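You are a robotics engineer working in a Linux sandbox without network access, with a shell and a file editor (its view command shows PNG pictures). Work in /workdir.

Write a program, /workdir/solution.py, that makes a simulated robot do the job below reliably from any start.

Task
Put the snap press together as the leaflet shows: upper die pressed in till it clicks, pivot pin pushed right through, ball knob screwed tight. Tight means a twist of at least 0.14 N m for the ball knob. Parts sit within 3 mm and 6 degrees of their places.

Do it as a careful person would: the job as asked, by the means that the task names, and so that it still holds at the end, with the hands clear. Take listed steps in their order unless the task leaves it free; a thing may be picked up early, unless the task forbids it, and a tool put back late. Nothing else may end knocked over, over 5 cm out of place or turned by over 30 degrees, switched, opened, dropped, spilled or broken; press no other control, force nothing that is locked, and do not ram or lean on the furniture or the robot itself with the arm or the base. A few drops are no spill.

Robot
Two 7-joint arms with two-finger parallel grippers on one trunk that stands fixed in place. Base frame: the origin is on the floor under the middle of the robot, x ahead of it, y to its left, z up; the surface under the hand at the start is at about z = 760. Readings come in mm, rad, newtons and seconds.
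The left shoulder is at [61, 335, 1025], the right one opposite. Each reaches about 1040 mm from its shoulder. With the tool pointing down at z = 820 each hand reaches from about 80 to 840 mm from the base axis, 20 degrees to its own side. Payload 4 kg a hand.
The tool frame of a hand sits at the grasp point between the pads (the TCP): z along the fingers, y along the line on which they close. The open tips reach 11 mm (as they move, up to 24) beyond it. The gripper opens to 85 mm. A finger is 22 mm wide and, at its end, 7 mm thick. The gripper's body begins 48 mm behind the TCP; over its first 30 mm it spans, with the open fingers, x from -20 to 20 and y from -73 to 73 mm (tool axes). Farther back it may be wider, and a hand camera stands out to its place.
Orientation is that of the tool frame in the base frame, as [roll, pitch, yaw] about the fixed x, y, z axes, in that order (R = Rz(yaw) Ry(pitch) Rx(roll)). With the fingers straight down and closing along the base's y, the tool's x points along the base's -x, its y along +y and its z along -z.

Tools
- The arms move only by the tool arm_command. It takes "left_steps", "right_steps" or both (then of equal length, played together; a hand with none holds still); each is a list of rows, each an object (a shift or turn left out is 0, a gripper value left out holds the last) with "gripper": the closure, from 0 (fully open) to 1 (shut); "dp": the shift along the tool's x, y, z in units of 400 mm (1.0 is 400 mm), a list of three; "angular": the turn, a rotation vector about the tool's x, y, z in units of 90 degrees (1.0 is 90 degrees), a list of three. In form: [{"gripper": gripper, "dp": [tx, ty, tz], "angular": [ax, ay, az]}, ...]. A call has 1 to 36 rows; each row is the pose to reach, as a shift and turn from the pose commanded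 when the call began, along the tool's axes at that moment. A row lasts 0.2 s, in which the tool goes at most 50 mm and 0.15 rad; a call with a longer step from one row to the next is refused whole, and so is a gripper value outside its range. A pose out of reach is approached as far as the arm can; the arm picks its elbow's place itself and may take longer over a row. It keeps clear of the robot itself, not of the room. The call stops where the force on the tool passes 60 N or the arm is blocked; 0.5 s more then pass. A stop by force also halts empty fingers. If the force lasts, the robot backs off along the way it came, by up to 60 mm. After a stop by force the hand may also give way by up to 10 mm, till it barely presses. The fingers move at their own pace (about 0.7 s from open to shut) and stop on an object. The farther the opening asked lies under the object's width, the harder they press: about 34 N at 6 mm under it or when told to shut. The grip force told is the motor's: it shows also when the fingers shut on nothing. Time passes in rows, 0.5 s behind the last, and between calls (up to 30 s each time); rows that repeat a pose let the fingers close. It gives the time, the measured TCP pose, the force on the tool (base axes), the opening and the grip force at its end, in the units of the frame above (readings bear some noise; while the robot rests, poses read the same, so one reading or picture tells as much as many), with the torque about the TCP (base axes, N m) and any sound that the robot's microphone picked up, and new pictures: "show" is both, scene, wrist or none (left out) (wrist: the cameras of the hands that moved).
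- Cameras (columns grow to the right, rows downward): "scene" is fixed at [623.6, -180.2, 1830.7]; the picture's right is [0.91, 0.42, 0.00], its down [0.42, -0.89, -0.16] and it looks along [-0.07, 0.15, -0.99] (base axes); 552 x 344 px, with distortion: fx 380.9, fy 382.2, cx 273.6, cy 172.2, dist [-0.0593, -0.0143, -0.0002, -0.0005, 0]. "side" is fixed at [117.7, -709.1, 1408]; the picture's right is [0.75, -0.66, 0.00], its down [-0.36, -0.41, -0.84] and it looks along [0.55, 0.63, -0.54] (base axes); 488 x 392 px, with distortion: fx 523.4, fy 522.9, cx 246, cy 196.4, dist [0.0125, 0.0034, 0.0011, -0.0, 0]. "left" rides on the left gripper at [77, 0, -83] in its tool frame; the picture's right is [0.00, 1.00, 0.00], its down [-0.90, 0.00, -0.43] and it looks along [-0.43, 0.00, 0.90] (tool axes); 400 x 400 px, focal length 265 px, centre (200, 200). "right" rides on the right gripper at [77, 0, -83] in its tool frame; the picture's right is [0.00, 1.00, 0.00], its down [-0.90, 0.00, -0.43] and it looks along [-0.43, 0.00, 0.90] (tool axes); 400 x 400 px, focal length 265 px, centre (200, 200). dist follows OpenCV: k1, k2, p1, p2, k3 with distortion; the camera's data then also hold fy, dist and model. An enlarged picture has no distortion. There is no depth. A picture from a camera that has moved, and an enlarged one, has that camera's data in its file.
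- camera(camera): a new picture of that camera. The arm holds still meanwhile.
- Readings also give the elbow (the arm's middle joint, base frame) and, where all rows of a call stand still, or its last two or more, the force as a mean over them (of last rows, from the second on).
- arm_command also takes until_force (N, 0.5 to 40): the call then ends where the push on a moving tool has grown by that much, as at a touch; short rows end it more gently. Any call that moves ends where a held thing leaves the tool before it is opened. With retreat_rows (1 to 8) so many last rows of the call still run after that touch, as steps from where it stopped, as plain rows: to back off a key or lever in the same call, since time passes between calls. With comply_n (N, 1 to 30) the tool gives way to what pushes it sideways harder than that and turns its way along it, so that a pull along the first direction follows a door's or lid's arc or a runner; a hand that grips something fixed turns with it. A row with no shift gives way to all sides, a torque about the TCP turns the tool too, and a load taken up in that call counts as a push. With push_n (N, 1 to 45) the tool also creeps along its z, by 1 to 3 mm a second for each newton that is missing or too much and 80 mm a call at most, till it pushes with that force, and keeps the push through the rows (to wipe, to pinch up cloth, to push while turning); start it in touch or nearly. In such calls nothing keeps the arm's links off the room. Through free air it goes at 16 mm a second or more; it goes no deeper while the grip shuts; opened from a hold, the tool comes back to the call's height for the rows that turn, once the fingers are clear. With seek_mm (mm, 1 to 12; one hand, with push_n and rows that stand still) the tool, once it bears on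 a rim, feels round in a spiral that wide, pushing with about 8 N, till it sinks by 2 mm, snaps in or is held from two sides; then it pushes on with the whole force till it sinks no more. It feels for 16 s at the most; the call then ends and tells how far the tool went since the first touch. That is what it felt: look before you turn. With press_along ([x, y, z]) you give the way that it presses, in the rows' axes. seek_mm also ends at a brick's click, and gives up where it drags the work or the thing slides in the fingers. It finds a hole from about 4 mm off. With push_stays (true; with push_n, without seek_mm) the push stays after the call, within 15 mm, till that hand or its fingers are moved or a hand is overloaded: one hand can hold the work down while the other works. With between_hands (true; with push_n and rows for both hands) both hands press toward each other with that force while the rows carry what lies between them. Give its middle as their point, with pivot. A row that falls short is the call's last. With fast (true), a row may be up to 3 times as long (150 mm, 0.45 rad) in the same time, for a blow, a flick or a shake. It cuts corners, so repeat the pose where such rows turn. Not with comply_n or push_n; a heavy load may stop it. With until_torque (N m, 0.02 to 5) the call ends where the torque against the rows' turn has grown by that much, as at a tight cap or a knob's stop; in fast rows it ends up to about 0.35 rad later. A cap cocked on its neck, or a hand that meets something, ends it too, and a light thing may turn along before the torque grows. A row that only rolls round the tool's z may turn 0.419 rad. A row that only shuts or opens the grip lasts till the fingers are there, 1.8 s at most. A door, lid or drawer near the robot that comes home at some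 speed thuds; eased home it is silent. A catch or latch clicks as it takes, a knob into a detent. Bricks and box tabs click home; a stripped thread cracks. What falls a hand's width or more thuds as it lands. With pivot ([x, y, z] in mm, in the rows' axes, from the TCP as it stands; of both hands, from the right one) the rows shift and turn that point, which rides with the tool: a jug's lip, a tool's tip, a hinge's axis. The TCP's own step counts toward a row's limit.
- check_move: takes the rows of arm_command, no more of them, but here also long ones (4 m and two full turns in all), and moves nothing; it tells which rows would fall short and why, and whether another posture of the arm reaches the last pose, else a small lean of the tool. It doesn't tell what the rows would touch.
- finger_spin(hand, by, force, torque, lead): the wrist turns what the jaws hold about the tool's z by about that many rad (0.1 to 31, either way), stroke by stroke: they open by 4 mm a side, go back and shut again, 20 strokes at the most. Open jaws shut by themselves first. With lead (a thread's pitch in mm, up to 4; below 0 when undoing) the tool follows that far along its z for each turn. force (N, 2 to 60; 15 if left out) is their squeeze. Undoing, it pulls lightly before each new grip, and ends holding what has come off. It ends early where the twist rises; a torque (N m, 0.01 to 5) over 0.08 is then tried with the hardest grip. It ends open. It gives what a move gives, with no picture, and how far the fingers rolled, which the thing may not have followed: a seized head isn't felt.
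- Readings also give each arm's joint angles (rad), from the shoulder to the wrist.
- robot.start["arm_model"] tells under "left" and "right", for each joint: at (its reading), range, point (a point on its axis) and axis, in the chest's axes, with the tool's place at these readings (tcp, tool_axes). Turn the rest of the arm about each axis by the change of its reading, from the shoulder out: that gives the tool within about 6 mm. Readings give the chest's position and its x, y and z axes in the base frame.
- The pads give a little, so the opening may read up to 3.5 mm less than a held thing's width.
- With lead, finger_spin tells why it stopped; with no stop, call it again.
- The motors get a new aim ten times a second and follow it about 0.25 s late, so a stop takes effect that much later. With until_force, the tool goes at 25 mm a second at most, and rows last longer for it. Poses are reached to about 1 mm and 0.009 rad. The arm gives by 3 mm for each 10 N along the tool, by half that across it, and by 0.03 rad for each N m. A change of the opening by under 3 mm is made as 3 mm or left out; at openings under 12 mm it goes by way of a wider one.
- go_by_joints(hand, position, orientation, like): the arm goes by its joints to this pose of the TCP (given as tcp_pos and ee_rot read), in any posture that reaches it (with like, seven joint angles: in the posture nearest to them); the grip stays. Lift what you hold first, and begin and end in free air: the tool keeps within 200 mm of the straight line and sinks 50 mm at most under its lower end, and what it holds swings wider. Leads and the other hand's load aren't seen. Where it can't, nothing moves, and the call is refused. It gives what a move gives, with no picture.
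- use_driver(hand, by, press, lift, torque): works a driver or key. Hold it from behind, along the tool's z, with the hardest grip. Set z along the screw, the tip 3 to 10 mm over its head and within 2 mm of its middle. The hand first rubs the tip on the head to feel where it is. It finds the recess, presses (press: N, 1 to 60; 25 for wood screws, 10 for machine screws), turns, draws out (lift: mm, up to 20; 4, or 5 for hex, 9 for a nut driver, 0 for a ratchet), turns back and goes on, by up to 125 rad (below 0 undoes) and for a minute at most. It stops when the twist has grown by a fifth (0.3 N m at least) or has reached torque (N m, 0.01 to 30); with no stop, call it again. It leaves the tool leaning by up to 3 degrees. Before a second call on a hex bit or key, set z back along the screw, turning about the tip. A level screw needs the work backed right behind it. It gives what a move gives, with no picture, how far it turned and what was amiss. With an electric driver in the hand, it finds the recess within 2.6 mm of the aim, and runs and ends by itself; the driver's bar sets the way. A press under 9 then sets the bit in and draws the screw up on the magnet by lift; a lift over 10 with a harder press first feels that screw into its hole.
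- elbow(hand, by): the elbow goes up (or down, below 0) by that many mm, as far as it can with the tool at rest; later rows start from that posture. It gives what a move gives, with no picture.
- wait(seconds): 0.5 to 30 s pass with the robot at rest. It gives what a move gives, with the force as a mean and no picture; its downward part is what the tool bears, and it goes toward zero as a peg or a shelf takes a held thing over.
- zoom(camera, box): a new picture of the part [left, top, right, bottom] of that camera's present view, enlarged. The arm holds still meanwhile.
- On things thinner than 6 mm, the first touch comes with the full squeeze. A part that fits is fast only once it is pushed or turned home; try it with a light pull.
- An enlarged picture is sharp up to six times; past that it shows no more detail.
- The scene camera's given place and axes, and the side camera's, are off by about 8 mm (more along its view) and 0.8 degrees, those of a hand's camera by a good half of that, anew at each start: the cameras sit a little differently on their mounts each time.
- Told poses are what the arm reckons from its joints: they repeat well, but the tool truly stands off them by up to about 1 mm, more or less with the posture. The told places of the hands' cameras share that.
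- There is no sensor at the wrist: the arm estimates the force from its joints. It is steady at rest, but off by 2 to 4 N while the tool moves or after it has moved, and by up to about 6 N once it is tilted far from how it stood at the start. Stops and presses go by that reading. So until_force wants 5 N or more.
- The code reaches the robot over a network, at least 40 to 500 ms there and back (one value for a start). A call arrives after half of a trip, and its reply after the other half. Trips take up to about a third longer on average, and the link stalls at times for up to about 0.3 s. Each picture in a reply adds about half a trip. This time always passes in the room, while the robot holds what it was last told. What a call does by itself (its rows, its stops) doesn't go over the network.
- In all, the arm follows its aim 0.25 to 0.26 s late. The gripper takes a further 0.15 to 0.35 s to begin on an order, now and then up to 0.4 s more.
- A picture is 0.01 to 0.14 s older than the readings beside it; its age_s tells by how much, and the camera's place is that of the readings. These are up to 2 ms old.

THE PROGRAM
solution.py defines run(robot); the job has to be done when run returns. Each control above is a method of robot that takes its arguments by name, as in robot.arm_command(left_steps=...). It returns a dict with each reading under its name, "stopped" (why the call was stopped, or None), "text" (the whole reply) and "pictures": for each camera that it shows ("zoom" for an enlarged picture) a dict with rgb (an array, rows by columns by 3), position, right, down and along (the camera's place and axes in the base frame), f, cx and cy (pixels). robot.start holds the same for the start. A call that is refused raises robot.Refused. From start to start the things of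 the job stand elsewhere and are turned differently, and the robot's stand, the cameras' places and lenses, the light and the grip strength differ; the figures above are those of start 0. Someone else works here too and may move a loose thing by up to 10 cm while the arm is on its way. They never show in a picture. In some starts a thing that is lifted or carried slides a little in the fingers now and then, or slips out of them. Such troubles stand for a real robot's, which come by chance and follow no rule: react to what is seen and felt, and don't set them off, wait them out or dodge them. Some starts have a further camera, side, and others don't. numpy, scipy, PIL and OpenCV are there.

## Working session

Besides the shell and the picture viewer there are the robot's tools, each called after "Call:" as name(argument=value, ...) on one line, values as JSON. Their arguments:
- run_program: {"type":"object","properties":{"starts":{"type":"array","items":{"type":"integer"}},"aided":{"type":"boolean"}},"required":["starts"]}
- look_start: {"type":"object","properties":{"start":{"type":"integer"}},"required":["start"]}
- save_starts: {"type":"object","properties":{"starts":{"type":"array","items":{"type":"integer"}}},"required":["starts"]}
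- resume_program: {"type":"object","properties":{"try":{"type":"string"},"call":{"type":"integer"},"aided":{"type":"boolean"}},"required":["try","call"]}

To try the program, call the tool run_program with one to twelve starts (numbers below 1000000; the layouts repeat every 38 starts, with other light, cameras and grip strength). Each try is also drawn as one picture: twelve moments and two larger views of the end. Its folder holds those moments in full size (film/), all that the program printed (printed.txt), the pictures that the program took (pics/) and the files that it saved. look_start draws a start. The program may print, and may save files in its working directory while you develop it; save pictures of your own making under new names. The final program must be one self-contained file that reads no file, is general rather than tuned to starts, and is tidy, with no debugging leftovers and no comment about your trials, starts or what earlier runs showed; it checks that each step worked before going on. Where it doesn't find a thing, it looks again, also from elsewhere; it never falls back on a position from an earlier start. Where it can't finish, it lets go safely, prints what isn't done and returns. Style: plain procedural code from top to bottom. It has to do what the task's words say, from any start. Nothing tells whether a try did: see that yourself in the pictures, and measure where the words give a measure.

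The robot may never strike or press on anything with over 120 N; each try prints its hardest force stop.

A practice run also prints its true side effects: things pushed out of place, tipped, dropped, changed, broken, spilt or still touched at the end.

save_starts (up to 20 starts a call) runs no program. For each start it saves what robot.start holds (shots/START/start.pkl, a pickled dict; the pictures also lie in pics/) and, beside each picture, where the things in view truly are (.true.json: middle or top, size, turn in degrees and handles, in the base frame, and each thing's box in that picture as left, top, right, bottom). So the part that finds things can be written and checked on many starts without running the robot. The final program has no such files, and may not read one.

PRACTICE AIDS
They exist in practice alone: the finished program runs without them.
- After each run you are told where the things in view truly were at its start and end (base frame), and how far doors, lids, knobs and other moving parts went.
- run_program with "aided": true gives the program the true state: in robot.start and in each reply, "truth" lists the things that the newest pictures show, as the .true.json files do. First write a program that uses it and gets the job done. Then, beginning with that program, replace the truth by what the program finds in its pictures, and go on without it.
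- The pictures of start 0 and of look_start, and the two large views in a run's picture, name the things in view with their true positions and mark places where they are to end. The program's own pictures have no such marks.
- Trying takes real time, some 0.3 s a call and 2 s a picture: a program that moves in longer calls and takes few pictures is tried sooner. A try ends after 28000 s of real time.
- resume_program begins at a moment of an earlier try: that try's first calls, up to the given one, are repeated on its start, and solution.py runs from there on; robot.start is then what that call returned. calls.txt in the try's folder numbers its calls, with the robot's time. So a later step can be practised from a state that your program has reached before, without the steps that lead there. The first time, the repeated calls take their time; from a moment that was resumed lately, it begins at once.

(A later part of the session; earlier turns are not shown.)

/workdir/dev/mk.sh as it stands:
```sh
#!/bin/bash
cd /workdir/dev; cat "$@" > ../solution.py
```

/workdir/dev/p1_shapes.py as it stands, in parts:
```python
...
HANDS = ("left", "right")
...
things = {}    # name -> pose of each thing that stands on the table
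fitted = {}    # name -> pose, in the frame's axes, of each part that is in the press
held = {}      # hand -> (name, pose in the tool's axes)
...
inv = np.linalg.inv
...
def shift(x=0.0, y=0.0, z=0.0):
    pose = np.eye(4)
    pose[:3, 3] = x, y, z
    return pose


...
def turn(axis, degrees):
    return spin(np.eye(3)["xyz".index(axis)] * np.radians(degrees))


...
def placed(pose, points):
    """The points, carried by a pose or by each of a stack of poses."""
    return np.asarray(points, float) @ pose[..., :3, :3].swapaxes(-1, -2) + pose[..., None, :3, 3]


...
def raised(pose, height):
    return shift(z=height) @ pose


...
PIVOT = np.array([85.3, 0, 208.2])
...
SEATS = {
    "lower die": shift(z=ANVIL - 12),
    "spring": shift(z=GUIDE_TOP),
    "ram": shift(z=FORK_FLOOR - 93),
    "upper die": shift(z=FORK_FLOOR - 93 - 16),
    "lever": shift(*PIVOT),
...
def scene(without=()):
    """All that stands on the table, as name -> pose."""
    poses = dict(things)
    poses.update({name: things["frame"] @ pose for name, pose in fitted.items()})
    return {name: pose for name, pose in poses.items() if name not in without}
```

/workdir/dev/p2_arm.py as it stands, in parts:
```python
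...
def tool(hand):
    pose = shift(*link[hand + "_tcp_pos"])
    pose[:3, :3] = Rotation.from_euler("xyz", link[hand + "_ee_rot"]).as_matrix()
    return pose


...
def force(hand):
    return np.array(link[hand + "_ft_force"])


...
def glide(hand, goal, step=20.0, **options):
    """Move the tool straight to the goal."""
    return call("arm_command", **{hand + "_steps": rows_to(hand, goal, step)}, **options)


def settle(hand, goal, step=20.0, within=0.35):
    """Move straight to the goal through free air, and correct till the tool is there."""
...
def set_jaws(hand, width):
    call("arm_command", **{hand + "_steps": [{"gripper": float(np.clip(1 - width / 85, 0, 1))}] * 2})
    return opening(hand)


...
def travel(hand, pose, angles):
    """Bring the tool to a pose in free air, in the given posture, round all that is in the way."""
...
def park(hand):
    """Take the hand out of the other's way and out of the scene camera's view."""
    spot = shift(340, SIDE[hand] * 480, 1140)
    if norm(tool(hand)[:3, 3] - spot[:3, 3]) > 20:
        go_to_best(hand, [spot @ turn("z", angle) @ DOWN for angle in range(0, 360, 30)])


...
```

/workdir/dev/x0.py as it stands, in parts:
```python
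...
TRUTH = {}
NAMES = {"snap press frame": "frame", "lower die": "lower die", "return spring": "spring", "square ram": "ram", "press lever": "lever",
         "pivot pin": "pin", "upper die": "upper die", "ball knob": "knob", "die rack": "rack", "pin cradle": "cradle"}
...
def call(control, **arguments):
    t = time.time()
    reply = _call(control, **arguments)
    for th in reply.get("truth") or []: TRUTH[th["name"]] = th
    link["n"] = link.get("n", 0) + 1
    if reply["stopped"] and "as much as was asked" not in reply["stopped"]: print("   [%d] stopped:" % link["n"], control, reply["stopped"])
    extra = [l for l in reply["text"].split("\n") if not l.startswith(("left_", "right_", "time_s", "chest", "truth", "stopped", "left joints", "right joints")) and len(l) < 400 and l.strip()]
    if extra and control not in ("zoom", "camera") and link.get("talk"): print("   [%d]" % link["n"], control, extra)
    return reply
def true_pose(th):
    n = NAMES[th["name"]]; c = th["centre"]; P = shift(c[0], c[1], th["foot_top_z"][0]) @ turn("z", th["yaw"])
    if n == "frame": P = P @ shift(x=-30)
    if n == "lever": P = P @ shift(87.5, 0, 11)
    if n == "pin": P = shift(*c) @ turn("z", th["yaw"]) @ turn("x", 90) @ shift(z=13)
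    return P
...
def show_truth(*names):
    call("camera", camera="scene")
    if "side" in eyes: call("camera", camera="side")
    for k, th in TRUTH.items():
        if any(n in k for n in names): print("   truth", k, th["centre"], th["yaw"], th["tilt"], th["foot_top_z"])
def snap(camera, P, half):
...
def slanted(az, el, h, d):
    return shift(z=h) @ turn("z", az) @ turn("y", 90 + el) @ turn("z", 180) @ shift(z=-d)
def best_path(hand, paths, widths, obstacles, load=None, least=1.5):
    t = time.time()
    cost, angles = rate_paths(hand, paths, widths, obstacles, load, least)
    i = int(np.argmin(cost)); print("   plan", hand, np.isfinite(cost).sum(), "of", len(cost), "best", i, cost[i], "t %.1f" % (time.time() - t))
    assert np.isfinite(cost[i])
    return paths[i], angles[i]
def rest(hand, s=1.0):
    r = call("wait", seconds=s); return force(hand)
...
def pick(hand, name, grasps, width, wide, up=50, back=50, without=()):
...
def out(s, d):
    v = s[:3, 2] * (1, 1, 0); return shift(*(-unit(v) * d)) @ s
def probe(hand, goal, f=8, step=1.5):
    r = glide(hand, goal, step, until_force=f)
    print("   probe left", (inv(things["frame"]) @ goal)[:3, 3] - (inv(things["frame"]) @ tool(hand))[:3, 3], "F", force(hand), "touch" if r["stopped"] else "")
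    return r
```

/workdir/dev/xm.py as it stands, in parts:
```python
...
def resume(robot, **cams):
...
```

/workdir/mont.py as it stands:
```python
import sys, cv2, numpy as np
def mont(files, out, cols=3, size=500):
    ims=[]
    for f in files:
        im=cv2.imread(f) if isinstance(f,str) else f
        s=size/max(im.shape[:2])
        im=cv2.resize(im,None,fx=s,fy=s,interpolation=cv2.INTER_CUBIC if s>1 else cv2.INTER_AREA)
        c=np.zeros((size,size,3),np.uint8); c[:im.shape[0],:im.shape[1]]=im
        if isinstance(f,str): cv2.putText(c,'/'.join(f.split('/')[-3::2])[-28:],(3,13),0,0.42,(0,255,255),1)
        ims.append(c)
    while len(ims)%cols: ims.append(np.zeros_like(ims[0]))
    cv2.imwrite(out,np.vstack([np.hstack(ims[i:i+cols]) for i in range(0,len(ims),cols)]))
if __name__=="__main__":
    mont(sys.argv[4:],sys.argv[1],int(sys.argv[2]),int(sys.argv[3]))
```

Call:
resume_program(try="runs/014_start0", call=208, aided=true)

```text
start 0: the program ran to its end; ended at 390 s after 109 calls; force stops 0; side effects: press frame is still touched; press ram is still touched; press upper is still touched; picture: runs/015_start0/film.png
truly, at the start (base frame, mm): snap press frame middle [634.0, -166.0, 872.0], turned 126.0 degrees; lower die middle [656.0, 89.0, 775.0], turned 101.0 degrees; return spring middle [482.0, -17.0, 776.0], turned -118.0 degrees; square ram middle [718.0, 97.0, 812.0], turned -108.0 degrees; press lever middle [468.0, -221.0, 785.0], turned -88.0 degrees; pivot pin middle [651.0, -334.0, 778.0], turned -131.0 degrees; upper die middle [579.0, 84.0, 772.0], turned -133.0 degrees; ball knob middle [690.0, 11.0, 804.0], turned -108.0 degrees; lever rest middle [469.0, -238.0, 768.0], turned -88.0 degrees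; die rack middle [704.0, 54.0, 779.0], turned -108.0 degrees; pin cradle middle [657.0, -340.0, 769.0], turned -131.0 degrees
truly, at the end (base frame, mm): snap press frame middle [634.0, -166.0, 872.0], turned 126.0 degrees; lower die middle [651.0, -191.0, 801.0], turned -157.0 degrees; return spring middle [652.0, -190.0, 928.0], turned 111.0 degrees; square ram middle [652.0, -191.0, 915.0], turned 126.0 degrees; press lever middle [468.0, -221.0, 785.0], turned -88.0 degrees; pivot pin middle [651.0, -334.0, 778.0], turned -131.0 degrees; upper die middle [651.0, -192.0, 864.0], turned -87.0 degrees; ball knob middle [690.0, 11.0, 804.0], turned -108.0 degrees; pin cradle middle [657.0, -340.0, 769.0], turned -131.0 degrees; lever rest middle [469.0, -238.0, 768.0], turned -88.0 degrees; die rack middle [704.0, 54.0, 779.0], turned -108.0 degrees; snap press leaflet middle [910.0, -50.0, 893.0], turned -108.0 degrees
[  0.45   0.79 219.8 ] [-9.3 -1.7 35.4]
   truth snap press frame [634.0, -166.0, 872.0] 126.0 0 [760.0, 983.0]
   truth return spring [652.0, -190.0, 928.0] 112.0 0 [912.0, 944.0]
   truth square ram [652.0, -190.0, 910.0] 126.0 180 [864.0, 957.0]
   plan left 24 of 24 best 10 0.0388460953579182 t 0.0
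   travel True t 8.1
   grip upper die 8.0 33.8 [-0.5  0.9 -0.1]
   lifted 8.0 [-0.5  0.9  0.2] [-1.1  1.8 -1.9]
0
0
True [ 0.39 -0.14 -0.28]
21.6 [ 0.4 -0.7 -1.7] [-1.9  1.9 -1.5]
   truth upper die [481.0, 0.0, 913.0] -60.0 180 [900.0, 925.0]
[480.21   0.43 900.5 ]
   plan right 7 of 36 best 20 1.1852790193875526 t 0.0
True
   truth upper die [651.0, -192.0, 849.0] -87.0 180 [836.0, 862.0]
   plan left 19 of 96 best 41 0.49385496060228795 t 0.0
True
[[   0.07   -0.99    0.07  650.26]
 [  -0.7    -0.1    -0.7  -181.76]
 [   0.71    0.     -0.71  984.75]
 [   0.      0.      0.      1.  ]]
[-1.8  1.4 -3. ]
   probe left [-0.38  0.67  1.2 ] F [-0.8  3.5 -4.1] touch
   truth snap press frame [634.0, -166.0, 872.0] 126.0 0 [760.0, 983.0]
   truth square ram [652.0, -190.0, 911.0] 126.0 179 [864.0, 957.0]
   truth upper die [652.0, -191.0, 859.0] -87.0 179 [847.0, 872.0]
[ 0.1  2.7 -3.5] [-0.6  0.2  0.7]
[ 0.18 -0.71 89.4 ] [-1.  2. -5.] [-0.4  0.3  0.5]
   truth snap press frame [634.0, -166.0, 872.0] 126.0 0 [760.0, 983.0]
   truth square ram [652.0, -190.0, 913.0] 126.0 179 [866.0, 960.0]
   truth upper die [652.0, -191.0, 862.0] -87.0 179 [849.0, 875.0]
[ 0.31 -0.54 91.08] [-2.   3.1 -9.4] [-0.3  0.   3.1]
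   truth snap press frame [634.0, -166.0, 872.0] 126.0 0 [760.0, 983.0]
   truth square ram [652.0, -190.0, 915.0] 126.0 179 [868.0, 961.0]
   truth upper die [652.0, -191.0, 864.0] -87.0 179 [851.0, 876.0]
[ 0.3  -0.52 91.03] [ -0.9   3.5 -14.3] [-0.3 -0.1  3.3]
   truth snap press frame [634.0, -166.0, 872.0] 126.0 0 [760.0, 983.0]
   truth square ram [652.0, -190.0, 915.0] 126.0 179 [868.0, 962.0]
   truth upper die [651.0, -191.0, 864.0] -87.0 179 [851.0, 876.0]
[ 0.35 -0.28 91.1 ] [  0.3   4.1 -19.1] [-0.2  0.   3.3]
   truth snap press frame [634.0, -166.0, 872.0] 126.0 0 [760.0, 983.0]
   truth square ram [652.0, -191.0, 915.0] 126.0 179 [868.0, 962.0]
   truth upper die [651.0, -192.0, 864.0] -87.0 179 [851.0, 876.0]
```

```bash
cd /workdir; tail -2 runs/015_start0/calls.txt; python3 mont.py pics/m.png 4 400 runs/015_start0/pics/*zoom.png; cat >> dev/xm.py <<'E'
def push(hand, way, n, rows=8, **kw):
    r = call("arm_command", **{hand + "_steps": [{"dp": [0, 0, 0]}] * rows}, push_n=n, press_along=list(tool(hand)[:3, :3].T @ np.array(way, float)), **kw)
    print("   push", hand, n, [((inv(things["frame"]) @ tool(h))[:3, 3], force(h)) for h in HANDS]); return r
E
cat > dev/x4.py <<'E'
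def run(robot):
    resume(robot); F = things["frame"]
    for n in ("lower die", "spring", "ram"): things.pop(n, 0); fitted[n] = SEATS[n]
    things.pop("upper die", 0)
    glide("right", raised(tool("right"), -14), 3); print((inv(F) @ tool("right"))[:3, 3], force("right")); show_truth("upper", "ram")
    for a, b in ((14, 8), (20, 14), (28, 22), (38, 32), (45, 42)):
        push("left", (0, 0, -1), a, push_stays=True)
        r = push("right", (0, 0, 1), b); show_truth("upper", "ram", "frame")
        if "click" in r["text"]: print(r["text"][:900]); print([k for k in r]); break
    glide("right", raised(tool("right"), -2), 3); print(rest("right"), force("left"))
    set_jaws("right", 36); settle("right", out(tool("right"), 70), within=3)
    glide("left", raised(tool("left"), 50)); show_truth("upper", "ram", "frame")
    snap("right", F[:3, 3] + (0, 0, 95), 40); snap("side", F[:3, 3] + (0, 0, 100), 60)
    park("left"); park("right"); show_truth("upper", "ram", "frame")
E
dev/mk.sh p1_shapes.py p2_arm.py x0.py xm.py x4.py
```

```text
316 389.4 s camera
317 389.5 s zoom
```

View /workdir/pics/m.png

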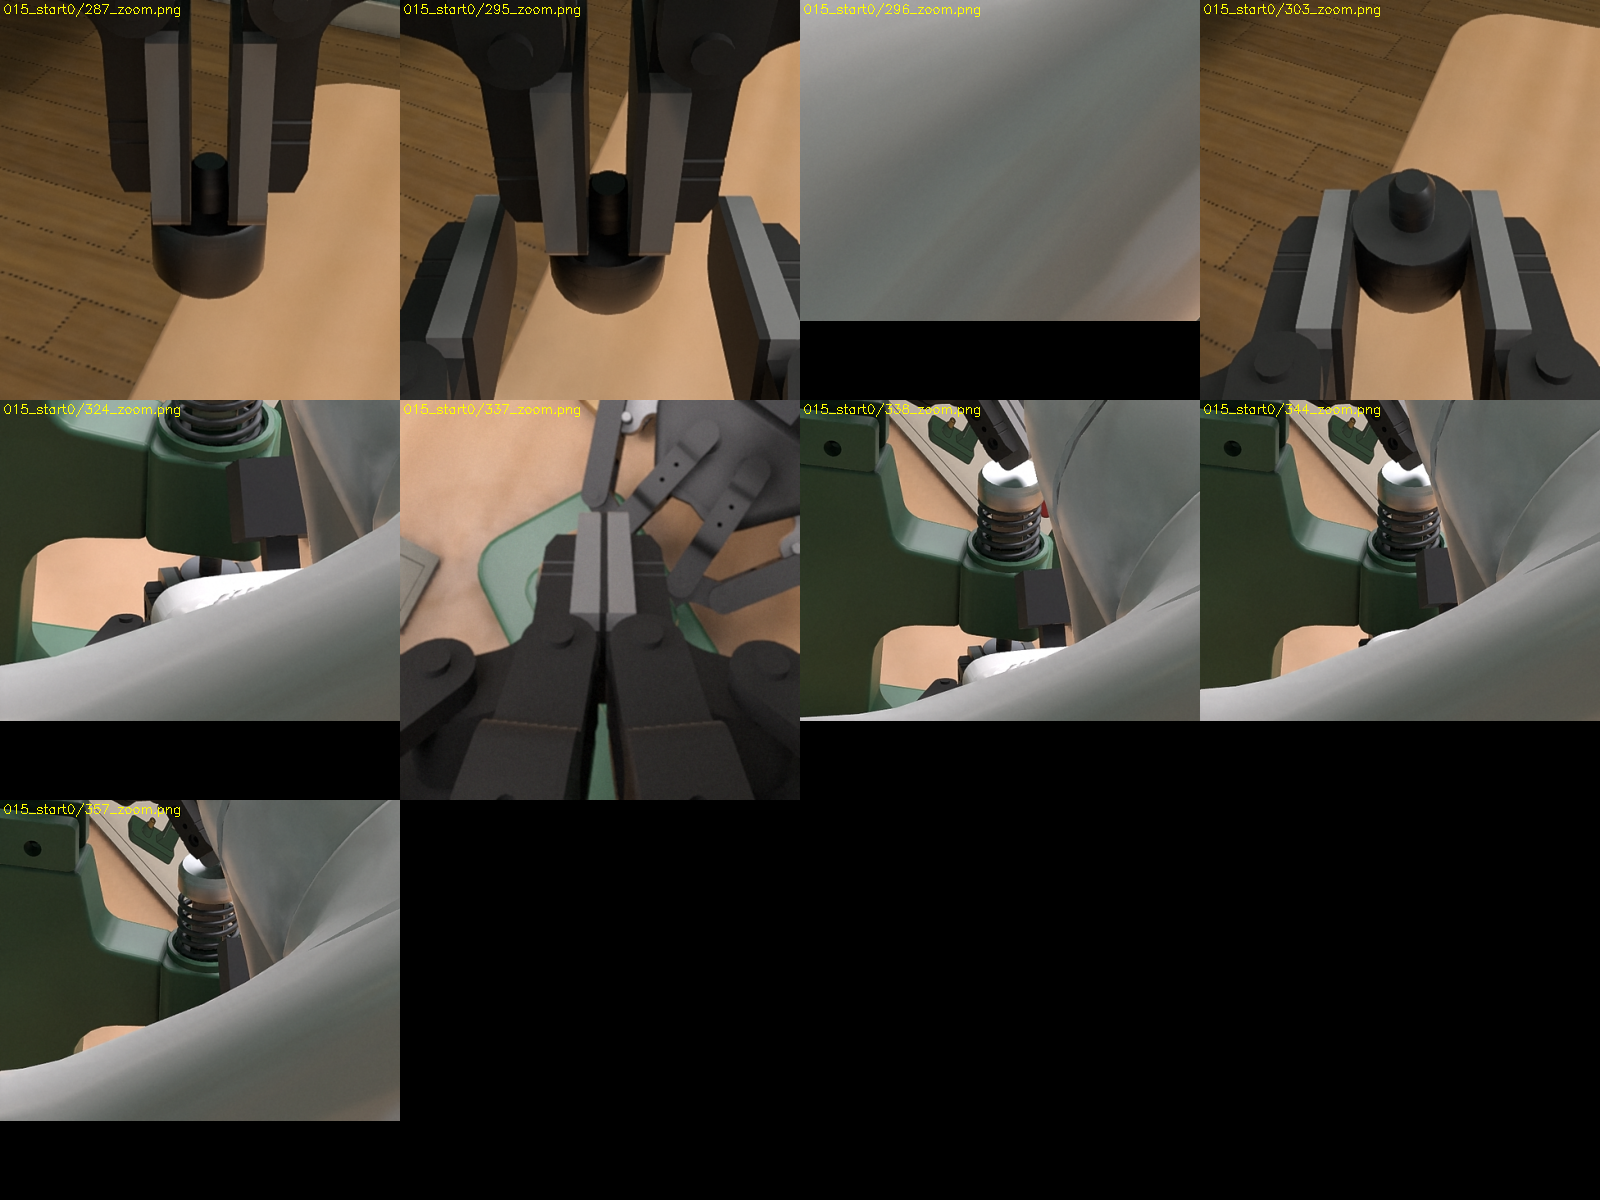

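Call:
resume_program(try="runs/015_start0", call=316, aided=true)

```text
start 0: the program ran to its end; ended at 446 s after 49 calls; force stops 0; side effects: none; picture: runs/016_start0/film.png
truly, at the start (base frame, mm): snap press frame middle [634.0, -166.0, 872.0], turned 126.0 degrees; lower die middle [656.0, 89.0, 775.0], turned 101.0 degrees; return spring middle [482.0, -17.0, 776.0], turned -118.0 degrees; square ram middle [718.0, 97.0, 812.0], turned -108.0 degrees; press lever middle [468.0, -221.0, 785.0], turned -88.0 degrees; pivot pin middle [651.0, -334.0, 778.0], turned -131.0 degrees; upper die middle [579.0, 84.0, 772.0], turned -133.0 degrees; ball knob middle [690.0, 11.0, 804.0], turned -108.0 degrees; lever rest middle [469.0, -238.0, 768.0], turned -88.0 degrees; die rack middle [704.0, 54.0, 779.0], turned -108.0 degrees; pin cradle middle [657.0, -340.0, 769.0], turned -131.0 degrees
truly, at the end (base frame, mm): snap press frame middle [631.0, -181.0, 872.0], turned 125.0 degrees; square ram middle [649.0, -206.0, 910.0], turned 125.0 degrees; press lever middle [468.0, -221.0, 785.0], turned -88.0 degrees; pivot pin middle [651.0, -334.0, 778.0], turned -131.0 degrees; upper die middle [702.0, -31.0, 771.0], turned -107.0 degrees; ball knob middle [690.0, 11.0, 804.0], turned -108.0 degrees
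 (left hand): the arm was blocked; the commanded pose is now the measured one
   [18] arm_command ['stops so far: 1']
   push left 38 [(array([  6.54,  -4.6 , 221.4 ]), array([-1. , -1.3,  0.8])), (array([-4.53, 13.02, 95.  ]), array([-2.8,  1.7, -2.4]))]
   [19] arm_command ['stops so far: 1']
   push right 32 [(array([  4.94,  -4.43, 224.8 ]), array([-1.3, -2.2,  4.3])), (array([-5.48, 16.67, 99.2 ]), array([  1.9,   8.1, -24.9]))]
   truth snap press frame [633.0, -168.0, 873.0] 125.0 1 [760.0, 986.0]
   truth square ram [652.0, -192.0, 914.0] 125.0 178 [867.0, 961.0]
   [22] stopped: arm_command stopped in row 8 (left hand): the arm was blocked; the commanded pose is now the measured one
   [22] arm_command ['stops so far: 2']
   push left 45 [(array([  4.48,  -1.14, 220.9 ]), array([-1.1,  0. ,  1.5])), (array([-5.88, 17.82, 96.3 ]), array([-2.6,  4.1, -4.6]))]
   [23] stopped: arm_command stopped in row 8 (right hand): the arm was blocked (hand on something outside); the commanded pose is now the measured one
   [23] arm_command ['heard: pop', 'stops so far: 3']
   push right 42 [(array([  1.69,  -1.59, 225.1 ]), array([0. , 1.3, 1.5])), (array([-14.61,  26.22,  97.8 ]), array([  0.2,  -3.1, -15.5]))]
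   truth snap press frame [631.0, -181.0, 873.0] 125.0 1 [760.0, 986.0]
   truth square ram [648.0, -205.0, 913.0] 125.0 179 [866.0, 960.0]
   [26] arm_command ['stops so far: 3']
   [27] wait ['stops so far: 3']
[  1.2  -2.6 -14.6] [-0.4  1.2  1. ]
   [28] arm_command ['stops so far: 3']
   [29] arm_command ['stops so far: 3']
   [30] arm_command ['stops so far: 3']
   [31] arm_command ['stops so far: 3']
   truth snap press frame [631.0, -181.0, 872.0] 125.0 0 [760.0, 983.0]
   truth square ram [649.0, -206.0, 910.0] 125.0 180 [864.0, 957.0]
   truth upper die [702.0, -31.0, 771.0] -107.0 90 [757.0, 784.0]
   [37] go_by_joints ['stops so far: 3']
   [38] go_by_joints ['stops so far: 3']
   [39] go_by_joints ['stops so far: 3']
   [40] go_by_joints ['stops so far: 3']
   [41] go_by_joints ['stops so far: 3']
   [42] go_by_joints ['stops so far: 3']
   [43] go_by_joints ['stops so far: 3']
   [44] go_by_joints ['stops so far: 3']
   [45] go_by_joints ['stops so far: 3']
   [46] go_by_joints ['stops so far: 3']
   [47] go_by_joints ['stops so far: 3']
   truth snap press frame [631.0, -181.0, 872.0] 125.0 0 [760.0, 983.0]
   truth square ram [649.0, -206.0, 910.0] 125.0 180 [864.0, 957.0]
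   truth upper die [702.0, -31.0, 771.0] -107.0 90 [757.0, 784.0]
```

```bash
cd /workdir; cut -c1-220 runs/016_start0/printed.txt | head -30
```

```text
[-4.74 12.06 94.7 ] [-1.8  3.  -5.6]
   truth snap press frame [634.0, -166.0, 872.0] 126.0 0 [760.0, 983.0]
   truth square ram [652.0, -190.0, 911.0] 126.0 179 [864.0, 958.0]
   push left 14 [(array([  6.93,  -3.9 , 221.2 ]), array([-3.5, -0.2, 13.8])), (array([-4.83, 13.12, 93.3 ]), array([-0.6,  2.6, -2.6]))]
   push right 8 [(array([  6.95,  -4.04, 221.2 ]), array([-3.5,  0. , 14.1])), (array([-4.82, 13.48, 93.5 ]), array([ 1.1,  4.1, -8. ]))]
   truth snap press frame [634.0, -166.0, 872.0] 126.0 0 [760.0, 983.0]
   truth square ram [652.0, -191.0, 910.0] 126.0 180 [864.0, 957.0]
   push left 20 [(array([  7.01,  -3.96, 221.1 ]), array([-5.1,  1.7, 19.9])), (array([-4.74, 13.42, 93.5 ]), array([ 1.4,  3.8, -8.3]))]
   push right 14 [(array([  6.87,  -3.98, 221.2 ]), array([-5.3,  1.7, 20.1])), (array([-4.59, 13.8 , 93.7 ]), array([  3. ,   5.1, -15.6]))]
   truth snap press frame [634.0, -166.0, 872.0] 126.0 0 [760.0, 983.0]
   truth square ram [652.0, -191.0, 910.0] 126.0 180 [864.0, 957.0]
   push left 28 [(array([  6.73,  -4.  , 221.1 ]), array([-6.6,  3. , 28.5])), (array([-4.17, 13.87, 93.8 ]), array([  3. ,   5.2, -15.7]))]
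   [15] arm_command ['heard: snap']
   push right 22 [(array([  6.7 ,  -4.22, 221.1 ]), array([-6.6,  3.1, 28.8])), (array([-3.74, 13.44, 95.  ]), array([  4.8,   6.2, -21.1]))]
   truth snap press frame [634.0, -166.0, 872.0] 126.0 0 [760.0, 983.0]
   truth square ram [652.0, -191.0, 910.0] 126.0 179 [864.0, 957.0]
   [18] stopped: arm_command stopped in row 8 (left hand): the arm was blocked; the commanded pose is now the measured one
   [18] arm_command ['stops so far: 1']
   push left 38 [(array([  6.54,  -4.6 , 221.4 ]), array([-1. , -1.3,  0.8])), (array([-4.53, 13.02, 95.  ]), array([-2.8,  1.7, -2.4]))]
   [19] arm_command ['stops so far: 1']
   push right 32 [(array([  4.94,  -4.43, 224.8 ]), array([-1.3, -2.2,  4.3])), (array([-5.48, 16.67, 99.2 ]), array([  1.9,   8.1, -24.9]))]
   truth snap press frame [633.0, -168.0, 873.0] 125.0 1 [760.0, 986.0]
   truth square ram [652.0, -192.0, 914.0] 125.0 178 [867.0, 961.0]
   [22] stopped: arm_command stopped in row 8 (left hand): the arm was blocked; the commanded pose is now the measured one
   [22] arm_command ['stops so far: 2']
   push left 45 [(array([  4.48,  -1.14, 220.9 ]), array([-1.1,  0. ,  1.5])), (array([-5.88, 17.82, 96.3 ]), array([-2.6,  4.1, -4.6]))]
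   [23] stopped: arm_command stopped in row 8 (right hand): the arm was blocked (hand on something outside); the commanded pose is now the measured one
   [23] arm_command ['heard: pop', 'stops so far: 3']
   push right 42 [(array([  1.69,  -1.59, 225.1 ]), array([0. , 1.3, 1.5])), (array([-14.61,  26.22,  97.8 ]), array([  0.2,  -3.1, -15.5]))]
   truth snap press frame [631.0, -181.0, 873.0] 125.0 1 [760.0, 986.0]
```

```bash
cd /workdir; sed -n 328,334p runs/016_start0/calls.txt; sed -i 's/"stopped", "left joints"/"stop", "left joints"/' dev/x0.py; cat > dev/x5.py <<'E'
def run(robot):
    resume(robot); F = things["frame"]
    for n in ("lower die", "spring", "ram", "upper die"): things.pop(n, 0); fitted[n] = SEATS[n]
    push("right", (0, 0, 1), 2, rows=8); print(rest("right"), force("left"))
    set_jaws("right", 36); print(force("right"), (inv(F) @ tool("right"))[:3, 3]); settle("right", out(tool("right"), 70), within=3)
    glide("left", raised(tool("left"), 60)); show_truth("upper", "ram", "frame")
    snap("right", F[:3, 3] + (0, 0, 95), 40)
    park("left"); park("right"); show_truth("upper", "ram", "frame", "lever", "pin", "knob")
    for th in TRUTH.values():
        if NAMES.get(th["name"]) in ("lever", "pin", "knob", "cradle", "rack"): things[NAMES[th["name"]]] = true_pose(th)
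    hand, name = "right", "lever"
    pick(hand, name, [shift(x=-80) @ slanted(az, 90, -4, 24) for az in (0, 180)], 12, 36)
    G = inv(held[hand][1]); s = F @ SEATS[name] @ shift(x=-0.3) @ G
    path, q = best_path(hand, [[raised(s, 80), raised(s, 40), s]], [12, 30], scene())
    print(travel(hand, path[0], q)); settle(hand, raised(s, 29), within=0.2); show_truth("press lever"); print(F @ SEATS[name] @ (-87.5, 0, 0, 1))
    snap(hand, placed(F, [PIVOT])[0], 50); snap("side", placed(F, [PIVOT])[0], 60)
    print(rest(hand)); probe(hand, raised(s, -2), 8); show_truth("press lever")
    if tool(hand)[2, 3] > s[2, 3] + 3: return
    set_jaws(hand, 30); held.pop(hand); fitted[name] = SEATS[name]
    settle(hand, raised(tool(hand), 60), within=3); show_truth("press lever"); snap("side", placed(F, [PIVOT])[0], 40)
    name = "pin"
    P = things["pin"]; up = P[:3, :3].T @ (0, 0, 1); az = np.degrees(np.arctan2(-up[1], -up[0]))
    pick(hand, name, [slanted(az, 0, 12.5, 18) @ turn("z", f) for f in (0, 180)], 18, 36)
    G = inv(held[hand][1]); seats = [F @ SEATS[name] @ turn("z", a) for a in range(0, 360, 15)]
    paths = [[s @ shift(z=70) @ G, s @ shift(z=42) @ G, s @ G] for s in seats]
    paths = [p for p in paths if p[0][2, 2] < -0.8]
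    path, q = best_path(hand, paths, [18, 30], scene(), least=0.5)
    way = F[:3, 1]
    print(travel(hand, path[0], q)); settle(hand, path[1], within=0.2); show_truth("pivot"); snap(hand, placed(F, [PIVOT])[0], 50)
    print(rest(hand))
    for d in (30, 20, 12, 8, 5, 2, -1):
        r = probe(hand, shift(*(-way * d)) @ path[2], 6, step=1); print(d, F[:3, :3].T @ rest(hand), (inv(F) @ tool(hand) @ held[hand][1])[:3, 3])
        if r["stopped"] or abs(force(hand) @ way) > 6: break
    show_truth("pivot", "frame", "press lever"); snap(hand, placed(F, [PIVOT])[0], 50); snap("side", placed(F, [PIVOT])[0], 40)
E
dev/mk.sh p1_shapes.py p2_arm.py x0.py xm.py x5.py
```

```text
328 400.6 s camera
329 400.7 s camera
330 402.9 s arm_command
331 405.1 s arm_command
332 405.2 s camera
333 405.4 s camera
334 408.1 s arm_command
```

Call:
resume_program(try="runs/016_start0", call=331, aided=true)

```text
start 0: the program ran to its end; ended at 545 s after 109 calls; force stops 0; side effects: press pin is still touched; picture: runs/017_start0/film.png
truly, at the start (base frame, mm): snap press frame middle [634.0, -166.0, 872.0], turned 126.0 degrees; lower die middle [656.0, 89.0, 775.0], turned 101.0 degrees; return spring middle [482.0, -17.0, 776.0], turned -118.0 degrees; square ram middle [718.0, 97.0, 812.0], turned -108.0 degrees; press lever middle [468.0, -221.0, 785.0], turned -88.0 degrees; pivot pin middle [651.0, -334.0, 778.0], turned -131.0 degrees; upper die middle [579.0, 84.0, 772.0], turned -133.0 degrees; ball knob middle [690.0, 11.0, 804.0], turned -108.0 degrees; lever rest middle [469.0, -238.0, 768.0], turned -88.0 degrees; die rack middle [704.0, 54.0, 779.0], turned -108.0 degrees; pin cradle middle [657.0, -340.0, 769.0], turned -131.0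 degrees
truly, at the end (base frame, mm): snap press frame middle [634.0, -166.0, 872.0], turned 126.0 degrees; lower die middle [651.0, -191.0, 801.0], turned -156.0 degrees; return spring middle [652.0, -190.0, 928.0], turned 112.0 degrees; square ram middle [652.0, -191.0, 910.0], turned 126.0 degrees; press lever middle [654.0, -194.0, 976.0], turned 126.0 degrees; pivot pin middle [604.0, -119.0, 968.0], turned 126.0 degrees; upper die middle [652.0, -191.0, 860.0], turned -92.0 degrees; ball knob middle [690.0, 11.0, 804.0], turned -108.0 degrees; die rack middle [704.0, 54.0, 779.0], turned -108.0 degrees; lever rest middle [468.0, -238.0, 768.0], turned -88.0 degrees; snap press leaflet middle [910.0, -50.0, 893.0], turned -108.0 degrees; pin cradle middle [658.0, -339.0, 769.0], turned -132.0 degrees
7] [-5.31 12.97 93.8 ]
   truth snap press frame [634.0, -166.0, 872.0] 126.0 0 [760.0, 983.0]
   truth square ram [652.0, -191.0, 910.0] 126.0 180 [864.0, 957.0]
   truth upper die [652.0, -191.0, 860.0] -92.0 180 [848.0, 873.0]
   truth snap press frame [634.0, -166.0, 872.0] 126.0 0 [760.0, 983.0]
   truth square ram [652.0, -191.0, 910.0] 126.0 180 [864.0, 957.0]
   truth press lever [468.0, -221.0, 785.0] -88.0 0 [768.0, 802.0]
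   truth pivot pin [651.0, -334.0, 778.0] -131.0 90 [767.0, 788.0]
   truth upper die [652.0, -191.0, 860.0] -92.0 180 [848.0, 873.0]
   truth ball knob [690.0, 11.0, 804.0] -108.0 0 [786.0, 823.0]
   truth pin cradle [657.0, -340.0, 769.0] -131.0 0 [760.0, 779.0]
   truth lever rest [469.0, -238.0, 768.0] -88.0 0 [760.0, 776.0]
   plan right 2 of 2 best 0 0.045023445441424705 t 0.0
   travel True t 5.0
   grip lever 12.0 34.2 [-0.3  0.1 -1. ]
   lifted 12.0 [-0.3  0.  -0.4] [-0.6  0.3 -4.6]
   plan right 1 of 1 best 0 1.5406717907652807 t 0.0
True
   truth press lever [653.0, -191.0, 1003.0] 126.0 0 [986.0, 1020.0]
[ 652.49 -192.68  968.2     1.  ]
[-0.2  0.2 -4.2]
   probe left [ 0.15  0.26 -4.4 ] F [-0.3 -0.8 -1.1] touch
   truth press lever [653.0, -193.0, 976.0] 126.0 8 [945.0, 1007.0]
   truth press lever [653.0, -193.0, 976.0] 126.0 8 [944.0, 1007.0]
   plan right 2 of 2 best 0 1.0505065664951272 t 0.0
   travel True t 4.6
   grip pin 17.6 33.5 [-0.4 -0.4 -2.1]
   lifted 17.6 [-0.2 -0.3 -2. ] [1.1 0.  0. ]
   plan right 2 of 5 best 3 2.2639623261684063 t 0.0
True
   truth pivot pin [637.0, -95.0, 969.0] 125.0 90 [957.0, 980.0]
[ 1.3 -0.9 -1.8]
   probe left [-0.19  0.08  0.47] F [-0.2 -1.  -2.6] 
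30 [-0.53  0.63 -2.1 ] [ 85.36 -46.32 207.86]
   probe left [0.22 0.4  0.17] F [ 1.1 -0.4 -2.7] 
20 [-1.09 -0.32 -2.4 ] [ 85.19 -36.45 207.83]
   probe left [-0.   -0.44 -0.63] F [-0.2 -0.4 -1.7] 
12 [-0.03  0.64 -1.4 ] [ 85.27 -27.6  208.61]
   probe left [-0.03 -0.24 -0.03] F [-0.6 -0.8 -1.9] 
8 [-0.44  0.93 -1.2 ] [ 85.39 -23.58 208.1 ]
   probe left [ 0.02 -0.24 -0.13] F [-0.5 -0.1 -2.4] 
5 [ 0.47  0.65 -2.  ] [ 85.21 -21.02 208.61]
   probe left [0.06 0.76 0.37] F [ 0.8 -0.4 -2.5] 
2 [-0.78 -0.05 -1.9 ] [ 85.23 -18.7  208.28]
   probe left [0.01 0.96 0.67] F [ 3.5  1.4 -3.5] 
-1 [-1.02 -3.46 -3.4 ] [ 85.26 -15.99 207.62]
   truth snap press frame [634.0, -166.0, 872.0] 126.0 0 [760.0, 983.0]
   truth press lever [654.0, -194.0, 976.0] 126.0 8 [943.0, 1008.0]
   truth pivot pin [604.0, -119.0, 968.0] 126.0 90 [956.0, 979.0]
```

```bash
cd /workdir; python3 mont.py pics/m.png 3 500 runs/017_start0/pics/*zoom.png; head -8 runs/017_start0/printed.txt | cut -c1-200
```

```text
   push right 2 [(array([  7.15,  -3.93, 221.  ]), array([-6.7,  3.2, 28.2])), (array([-4.29, 12.85, 94.7 ]), array([-0.5,  3.3, -0.8]))]
[ 0.   3.  -0.4] [-6.5  3.2 28.3]
[-0.6  1.1 -3.7] [-5.31 12.97 93.8 ]
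   truth snap press frame [634.0, -166.0, 872.0] 126.0 0 [760.0, 983.0]
   truth square ram [652.0, -191.0, 910.0] 126.0 180 [864.0, 957.0]
   truth upper die [652.0, -191.0, 860.0] -92.0 180 [848.0, 873.0]
   truth snap press frame [634.0, -166.0, 872.0] 126.0 0 [760.0, 983.0]
   truth square ram [652.0, -191.0, 910.0] 126.0 180 [864.0, 957.0]
```

View /workdir/pics/m.png

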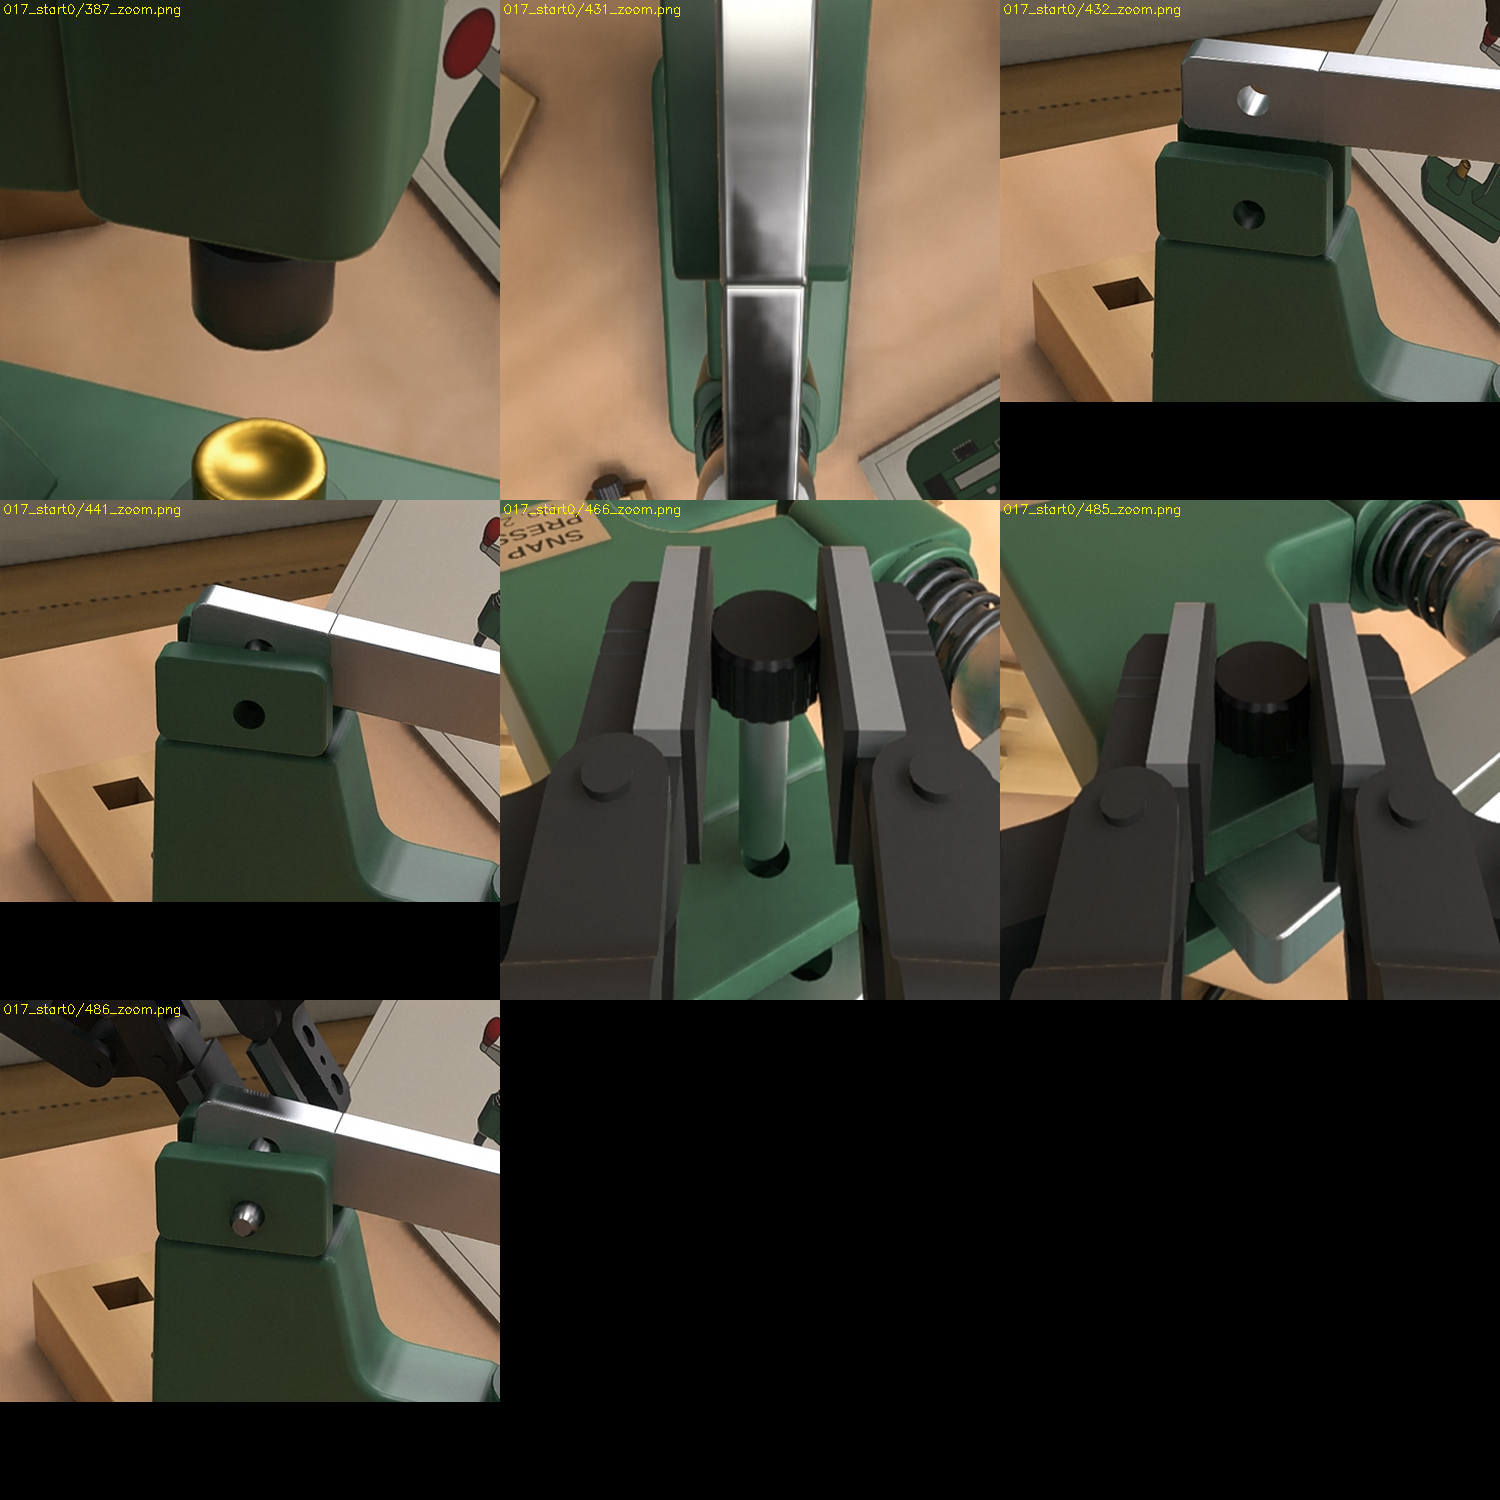

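```bash
cd /workdir; grep -n "zoom\|wait" runs/017_start0/calls.txt | tail -22 | tr '\n' ';'; python3 - <<'E'
s=open('dev/x5.py').read()
a=s.index('    push("right"'); b=s.index('    if tool(hand)[2, 3] > s[2, 3] + 3')
s=s[:a]+'''    hand, name = "right", "lever"
    things.pop("lever", 0)
    things["pin"] = true_pose(dict(name="pivot pin", centre=[651, -334, 778], foot_top_z=[767, 0], yaw=-131))
    s = F @ shift(x=-3.5) @ inv(F) @ raised(tool(hand), -29)
    settle(hand, raised(s, 29), within=0.2); print(rest(hand)); probe(hand, raised(s, -1), 8); show_truth("press lever"); print(rest(hand))
    for k in range(5):
        glide(hand, F @ shift(x=1) @ inv(F) @ tool(hand)); print(F[:3, :3].T @ force(hand), (inv(F) @ tool(hand))[:3, 3])
        if F[:3, 0] @ force(hand) < -3.5: break
    show_truth("press lever", "frame")
'''+s[b:]
s=s.replace("held.pop(hand); fitted[name] = SEATS[name]\n    settle(hand, raised(tool(hand), 60), within=3); show_truth(\"press lever\")","fitted[name] = SEATS[name]\n    settle(hand, raised(tool(hand), 60), within=3); show_truth(\"press lever\")")
s+='''    set_jaws(hand, 32); held.pop(hand); fitted[name] = SEATS[name]
    settle(hand, tool(hand) @ shift(z=-60), within=3); show_truth("pivot", "frame", "press lever")
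    snap(hand, placed(F, [PIVOT])[0], 50)
    park(hand)
    name = "knob"
    pick(hand, name, [slanted(az, 90, 19, 15) for az in range(0, 360, 30)], 36, 54, without=["rack"])
    G = inv(held[hand][1]); seats = [F @ SEATS[name] @ turn("z", az) @ G for az in range(0, 360, 30)]
    path, q = best_path(hand, [[raised(s, 35), s] for s in seats], [36, 50], scene())
    print(travel(hand, path[0], q)); settle(hand, raised(path[1], 15), within=0.2); show_truth("knob", "press lever"); print(F @ SEATS[name][:, 3])
    snap(hand, (F @ SEATS[name])[:3, 3], 40); snap("side", (F @ SEATS[name])[:3, 3], 50)
    print(rest(hand)); probe(hand, raised(path[1], 0), 6, step=1); show_truth("knob", "press lever", "frame"); print(rest(hand))
'''
open('dev/x6.py','w').write(s)
E
dev/mk.sh p1_shapes.py p2_arm.py x0.py xm.py x6.py
```

```text
304:304 381.8 s zoom;335:335 409.2 s wait;342:342 414.7 s zoom;369:369 453.0 s wait;371:371 455.7 s wait;385:385 477.2 s zoom;386:386 477.3 s zoom;387:387 478.9 s wait;395:395 487.5 s zoom;405:405 500.8 s wait;407:407 503.5 s wait;420:420 518.5 s zoom;421:421 520.1 s wait;423:423 524.7 s wait;425:425 529.0 s wait;427:427 533.0 s wait;429:429 536.0 s wait;431:431 538.8 s wait;433:433 541.8 s wait;435:435 544.7 s wait;439:439 545.2 s zoom;440:440 545.4 s zoom;
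```

Call:
resume_program(try="runs/017_start0", call=386, aided=true)

```text
start 0: the program crashed; ended at 576 s after 87 calls; force stops 0; side effects: none; picture: runs/018_start0/film.png
truly, at the start (base frame, mm): snap press frame middle [634.0, -166.0, 872.0], turned 126.0 degrees; lower die middle [656.0, 89.0, 775.0], turned 101.0 degrees; return spring middle [482.0, -17.0, 776.0], turned -118.0 degrees; square ram middle [718.0, 97.0, 812.0], turned -108.0 degrees; press lever middle [468.0, -221.0, 785.0], turned -88.0 degrees; pivot pin middle [651.0, -334.0, 778.0], turned -131.0 degrees; upper die middle [579.0, 84.0, 772.0], turned -133.0 degrees; ball knob middle [690.0, 11.0, 804.0], turned -108.0 degrees; lever rest middle [469.0, -238.0, 768.0], turned -88.0 degrees; die rack middle [704.0, 54.0, 779.0], turned -108.0 degrees; pin cradle middle [657.0, -340.0, 769.0], turned -131.0 degrees
truly, at the end (base frame, mm): snap press frame middle [634.0, -166.0, 872.0], turned 126.0 degrees; lower die middle [651.0, -191.0, 801.0], turned -156.0 degrees; return spring middle [652.0, -190.0, 928.0], turned 112.0 degrees; square ram middle [652.0, -191.0, 910.0], turned 126.0 degrees; press lever middle [653.0, -192.0, 974.0], turned 126.0 degrees; pivot pin middle [605.0, -119.0, 968.0], turned 127.0 degrees; upper die middle [652.0, -191.0, 860.0], turned -92.0 degrees; ball knob middle [690.0, 11.0, 804.0], turned -108.0 degrees
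31  1.9   3.8 ] [  5.37  -0.42 229.4 ]
   truth snap press frame [634.0, -166.0, 872.0] 126.0 0 [760.0, 983.0]
   truth press lever [653.0, -192.0, 974.0] 126.0 0 [956.0, 991.0]
   truth press lever [653.0, -192.0, 974.0] 126.0 0 [956.0, 991.0]
   plan right 2 of 2 best 0 1.0505161188626715 t 0.0
   travel True t 4.6
   grip pin 17.6 33.4 [-0.3  0.4  0.3]
   lifted 17.6 [-0.1  0.3  0.4] [-0.6 -0.2 -0.6]
   plan right 2 of 5 best 3 2.3151290237224718 t 0.0
True
   truth pivot pin [639.0, -93.0, 968.0] 126.0 89 [957.0, 979.0]
[-0.6 -0.4  0.4]
   probe left [ 0.68  0.16 -0.48] F [-2.6 -0.3 -1.7] 
30 [ 1.32  2.5  -1.8 ] [ 84.53 -46.16 208.34]
   probe left [0.14 0.19 0.42] F [ 0.2 -0.1 -0.8] 
20 [-0.3   0.09 -0.5 ] [ 85.05 -36.2  207.74]
   probe left [ 0.64  0.18 -0.38] F [ 2.8 -1.4 -1.5] 
12 [-2.6  -1.21 -1.5 ] [ 84.71 -28.17 208.55]
   probe left [ 0.6   0.02 -0.38] F [ 2.7 -2.2 -2.7] 
8 [-3.35 -0.54 -2.6 ] [ 84.67 -23.98 208.53]
   probe left [ 0.68 -0.62  0.32] F [ 2.6 -2.1 -0.3] 
5 [-3.15 -0.44 -0.5 ] [ 84.68 -20.35 207.86]
   probe left [0.68 0.16 0.12] F [ 4.5 -3.1 -1.9] 
2 [-4.99 -1.95 -1.9 ] [ 84.48 -17.97 208.29]
   probe left [ 0.63  0.36 -0.28] F [ 4.3 -2.1 -2.9] 
-1 [-4.37 -1.78 -2.5 ] [ 84.64 -15.23 208.48]
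   truth snap press frame [634.0, -166.0, 872.0] 126.0 0 [760.0, 983.0]
   truth press lever [653.0, -192.0, 974.0] 126.0 0 [956.0, 991.0]
   truth pivot pin [605.0, -119.0, 969.0] 127.0 89 [957.0, 980.0]
   truth snap press frame [634.0, -166.0, 872.0] 126.0 0 [760.0, 983.0]
   truth press lever [653.0, -192.0, 974.0] 126.0 0 [956.0, 991.0]
   truth pivot pin [605.0, -119.0, 968.0] 127.0 91 [956.0, 979.0]
   plan right 0 of 12 best 0 inf t 0.0
Traceback (most recent call last):
  File "solution.py", line 672, in run
    pick(hand, name, [slanted(az, 90, 19, 15) for az in range(0, 360, 30)], 36, 54, without=["rack"])
    ~~~~^^^^^^^^^^^^^^^^^^^^^^^^^^^^^^^^^^^^^^^^^^^^^^^^^^^^^^^^^^^^^^^^^^^^^^^^^^^^^^^^^^^^^^^^^^^^^
  File "solution.py", line 604, in pick
    path, q = best_path(hand, paths, [wide, width], scene([name, *without]))
              ~~~~~~~~~^^^^^^^^^^^^^^^^^^^^^^^^^^^^^^^^^^^^^^^^^^^^^^^^^^^^^
  File "solution.py", line 591, in best_path
    assert np.isfinite(cost[i])
           ~~~~~~~~~~~^^^^^^^^^
AssertionError
```

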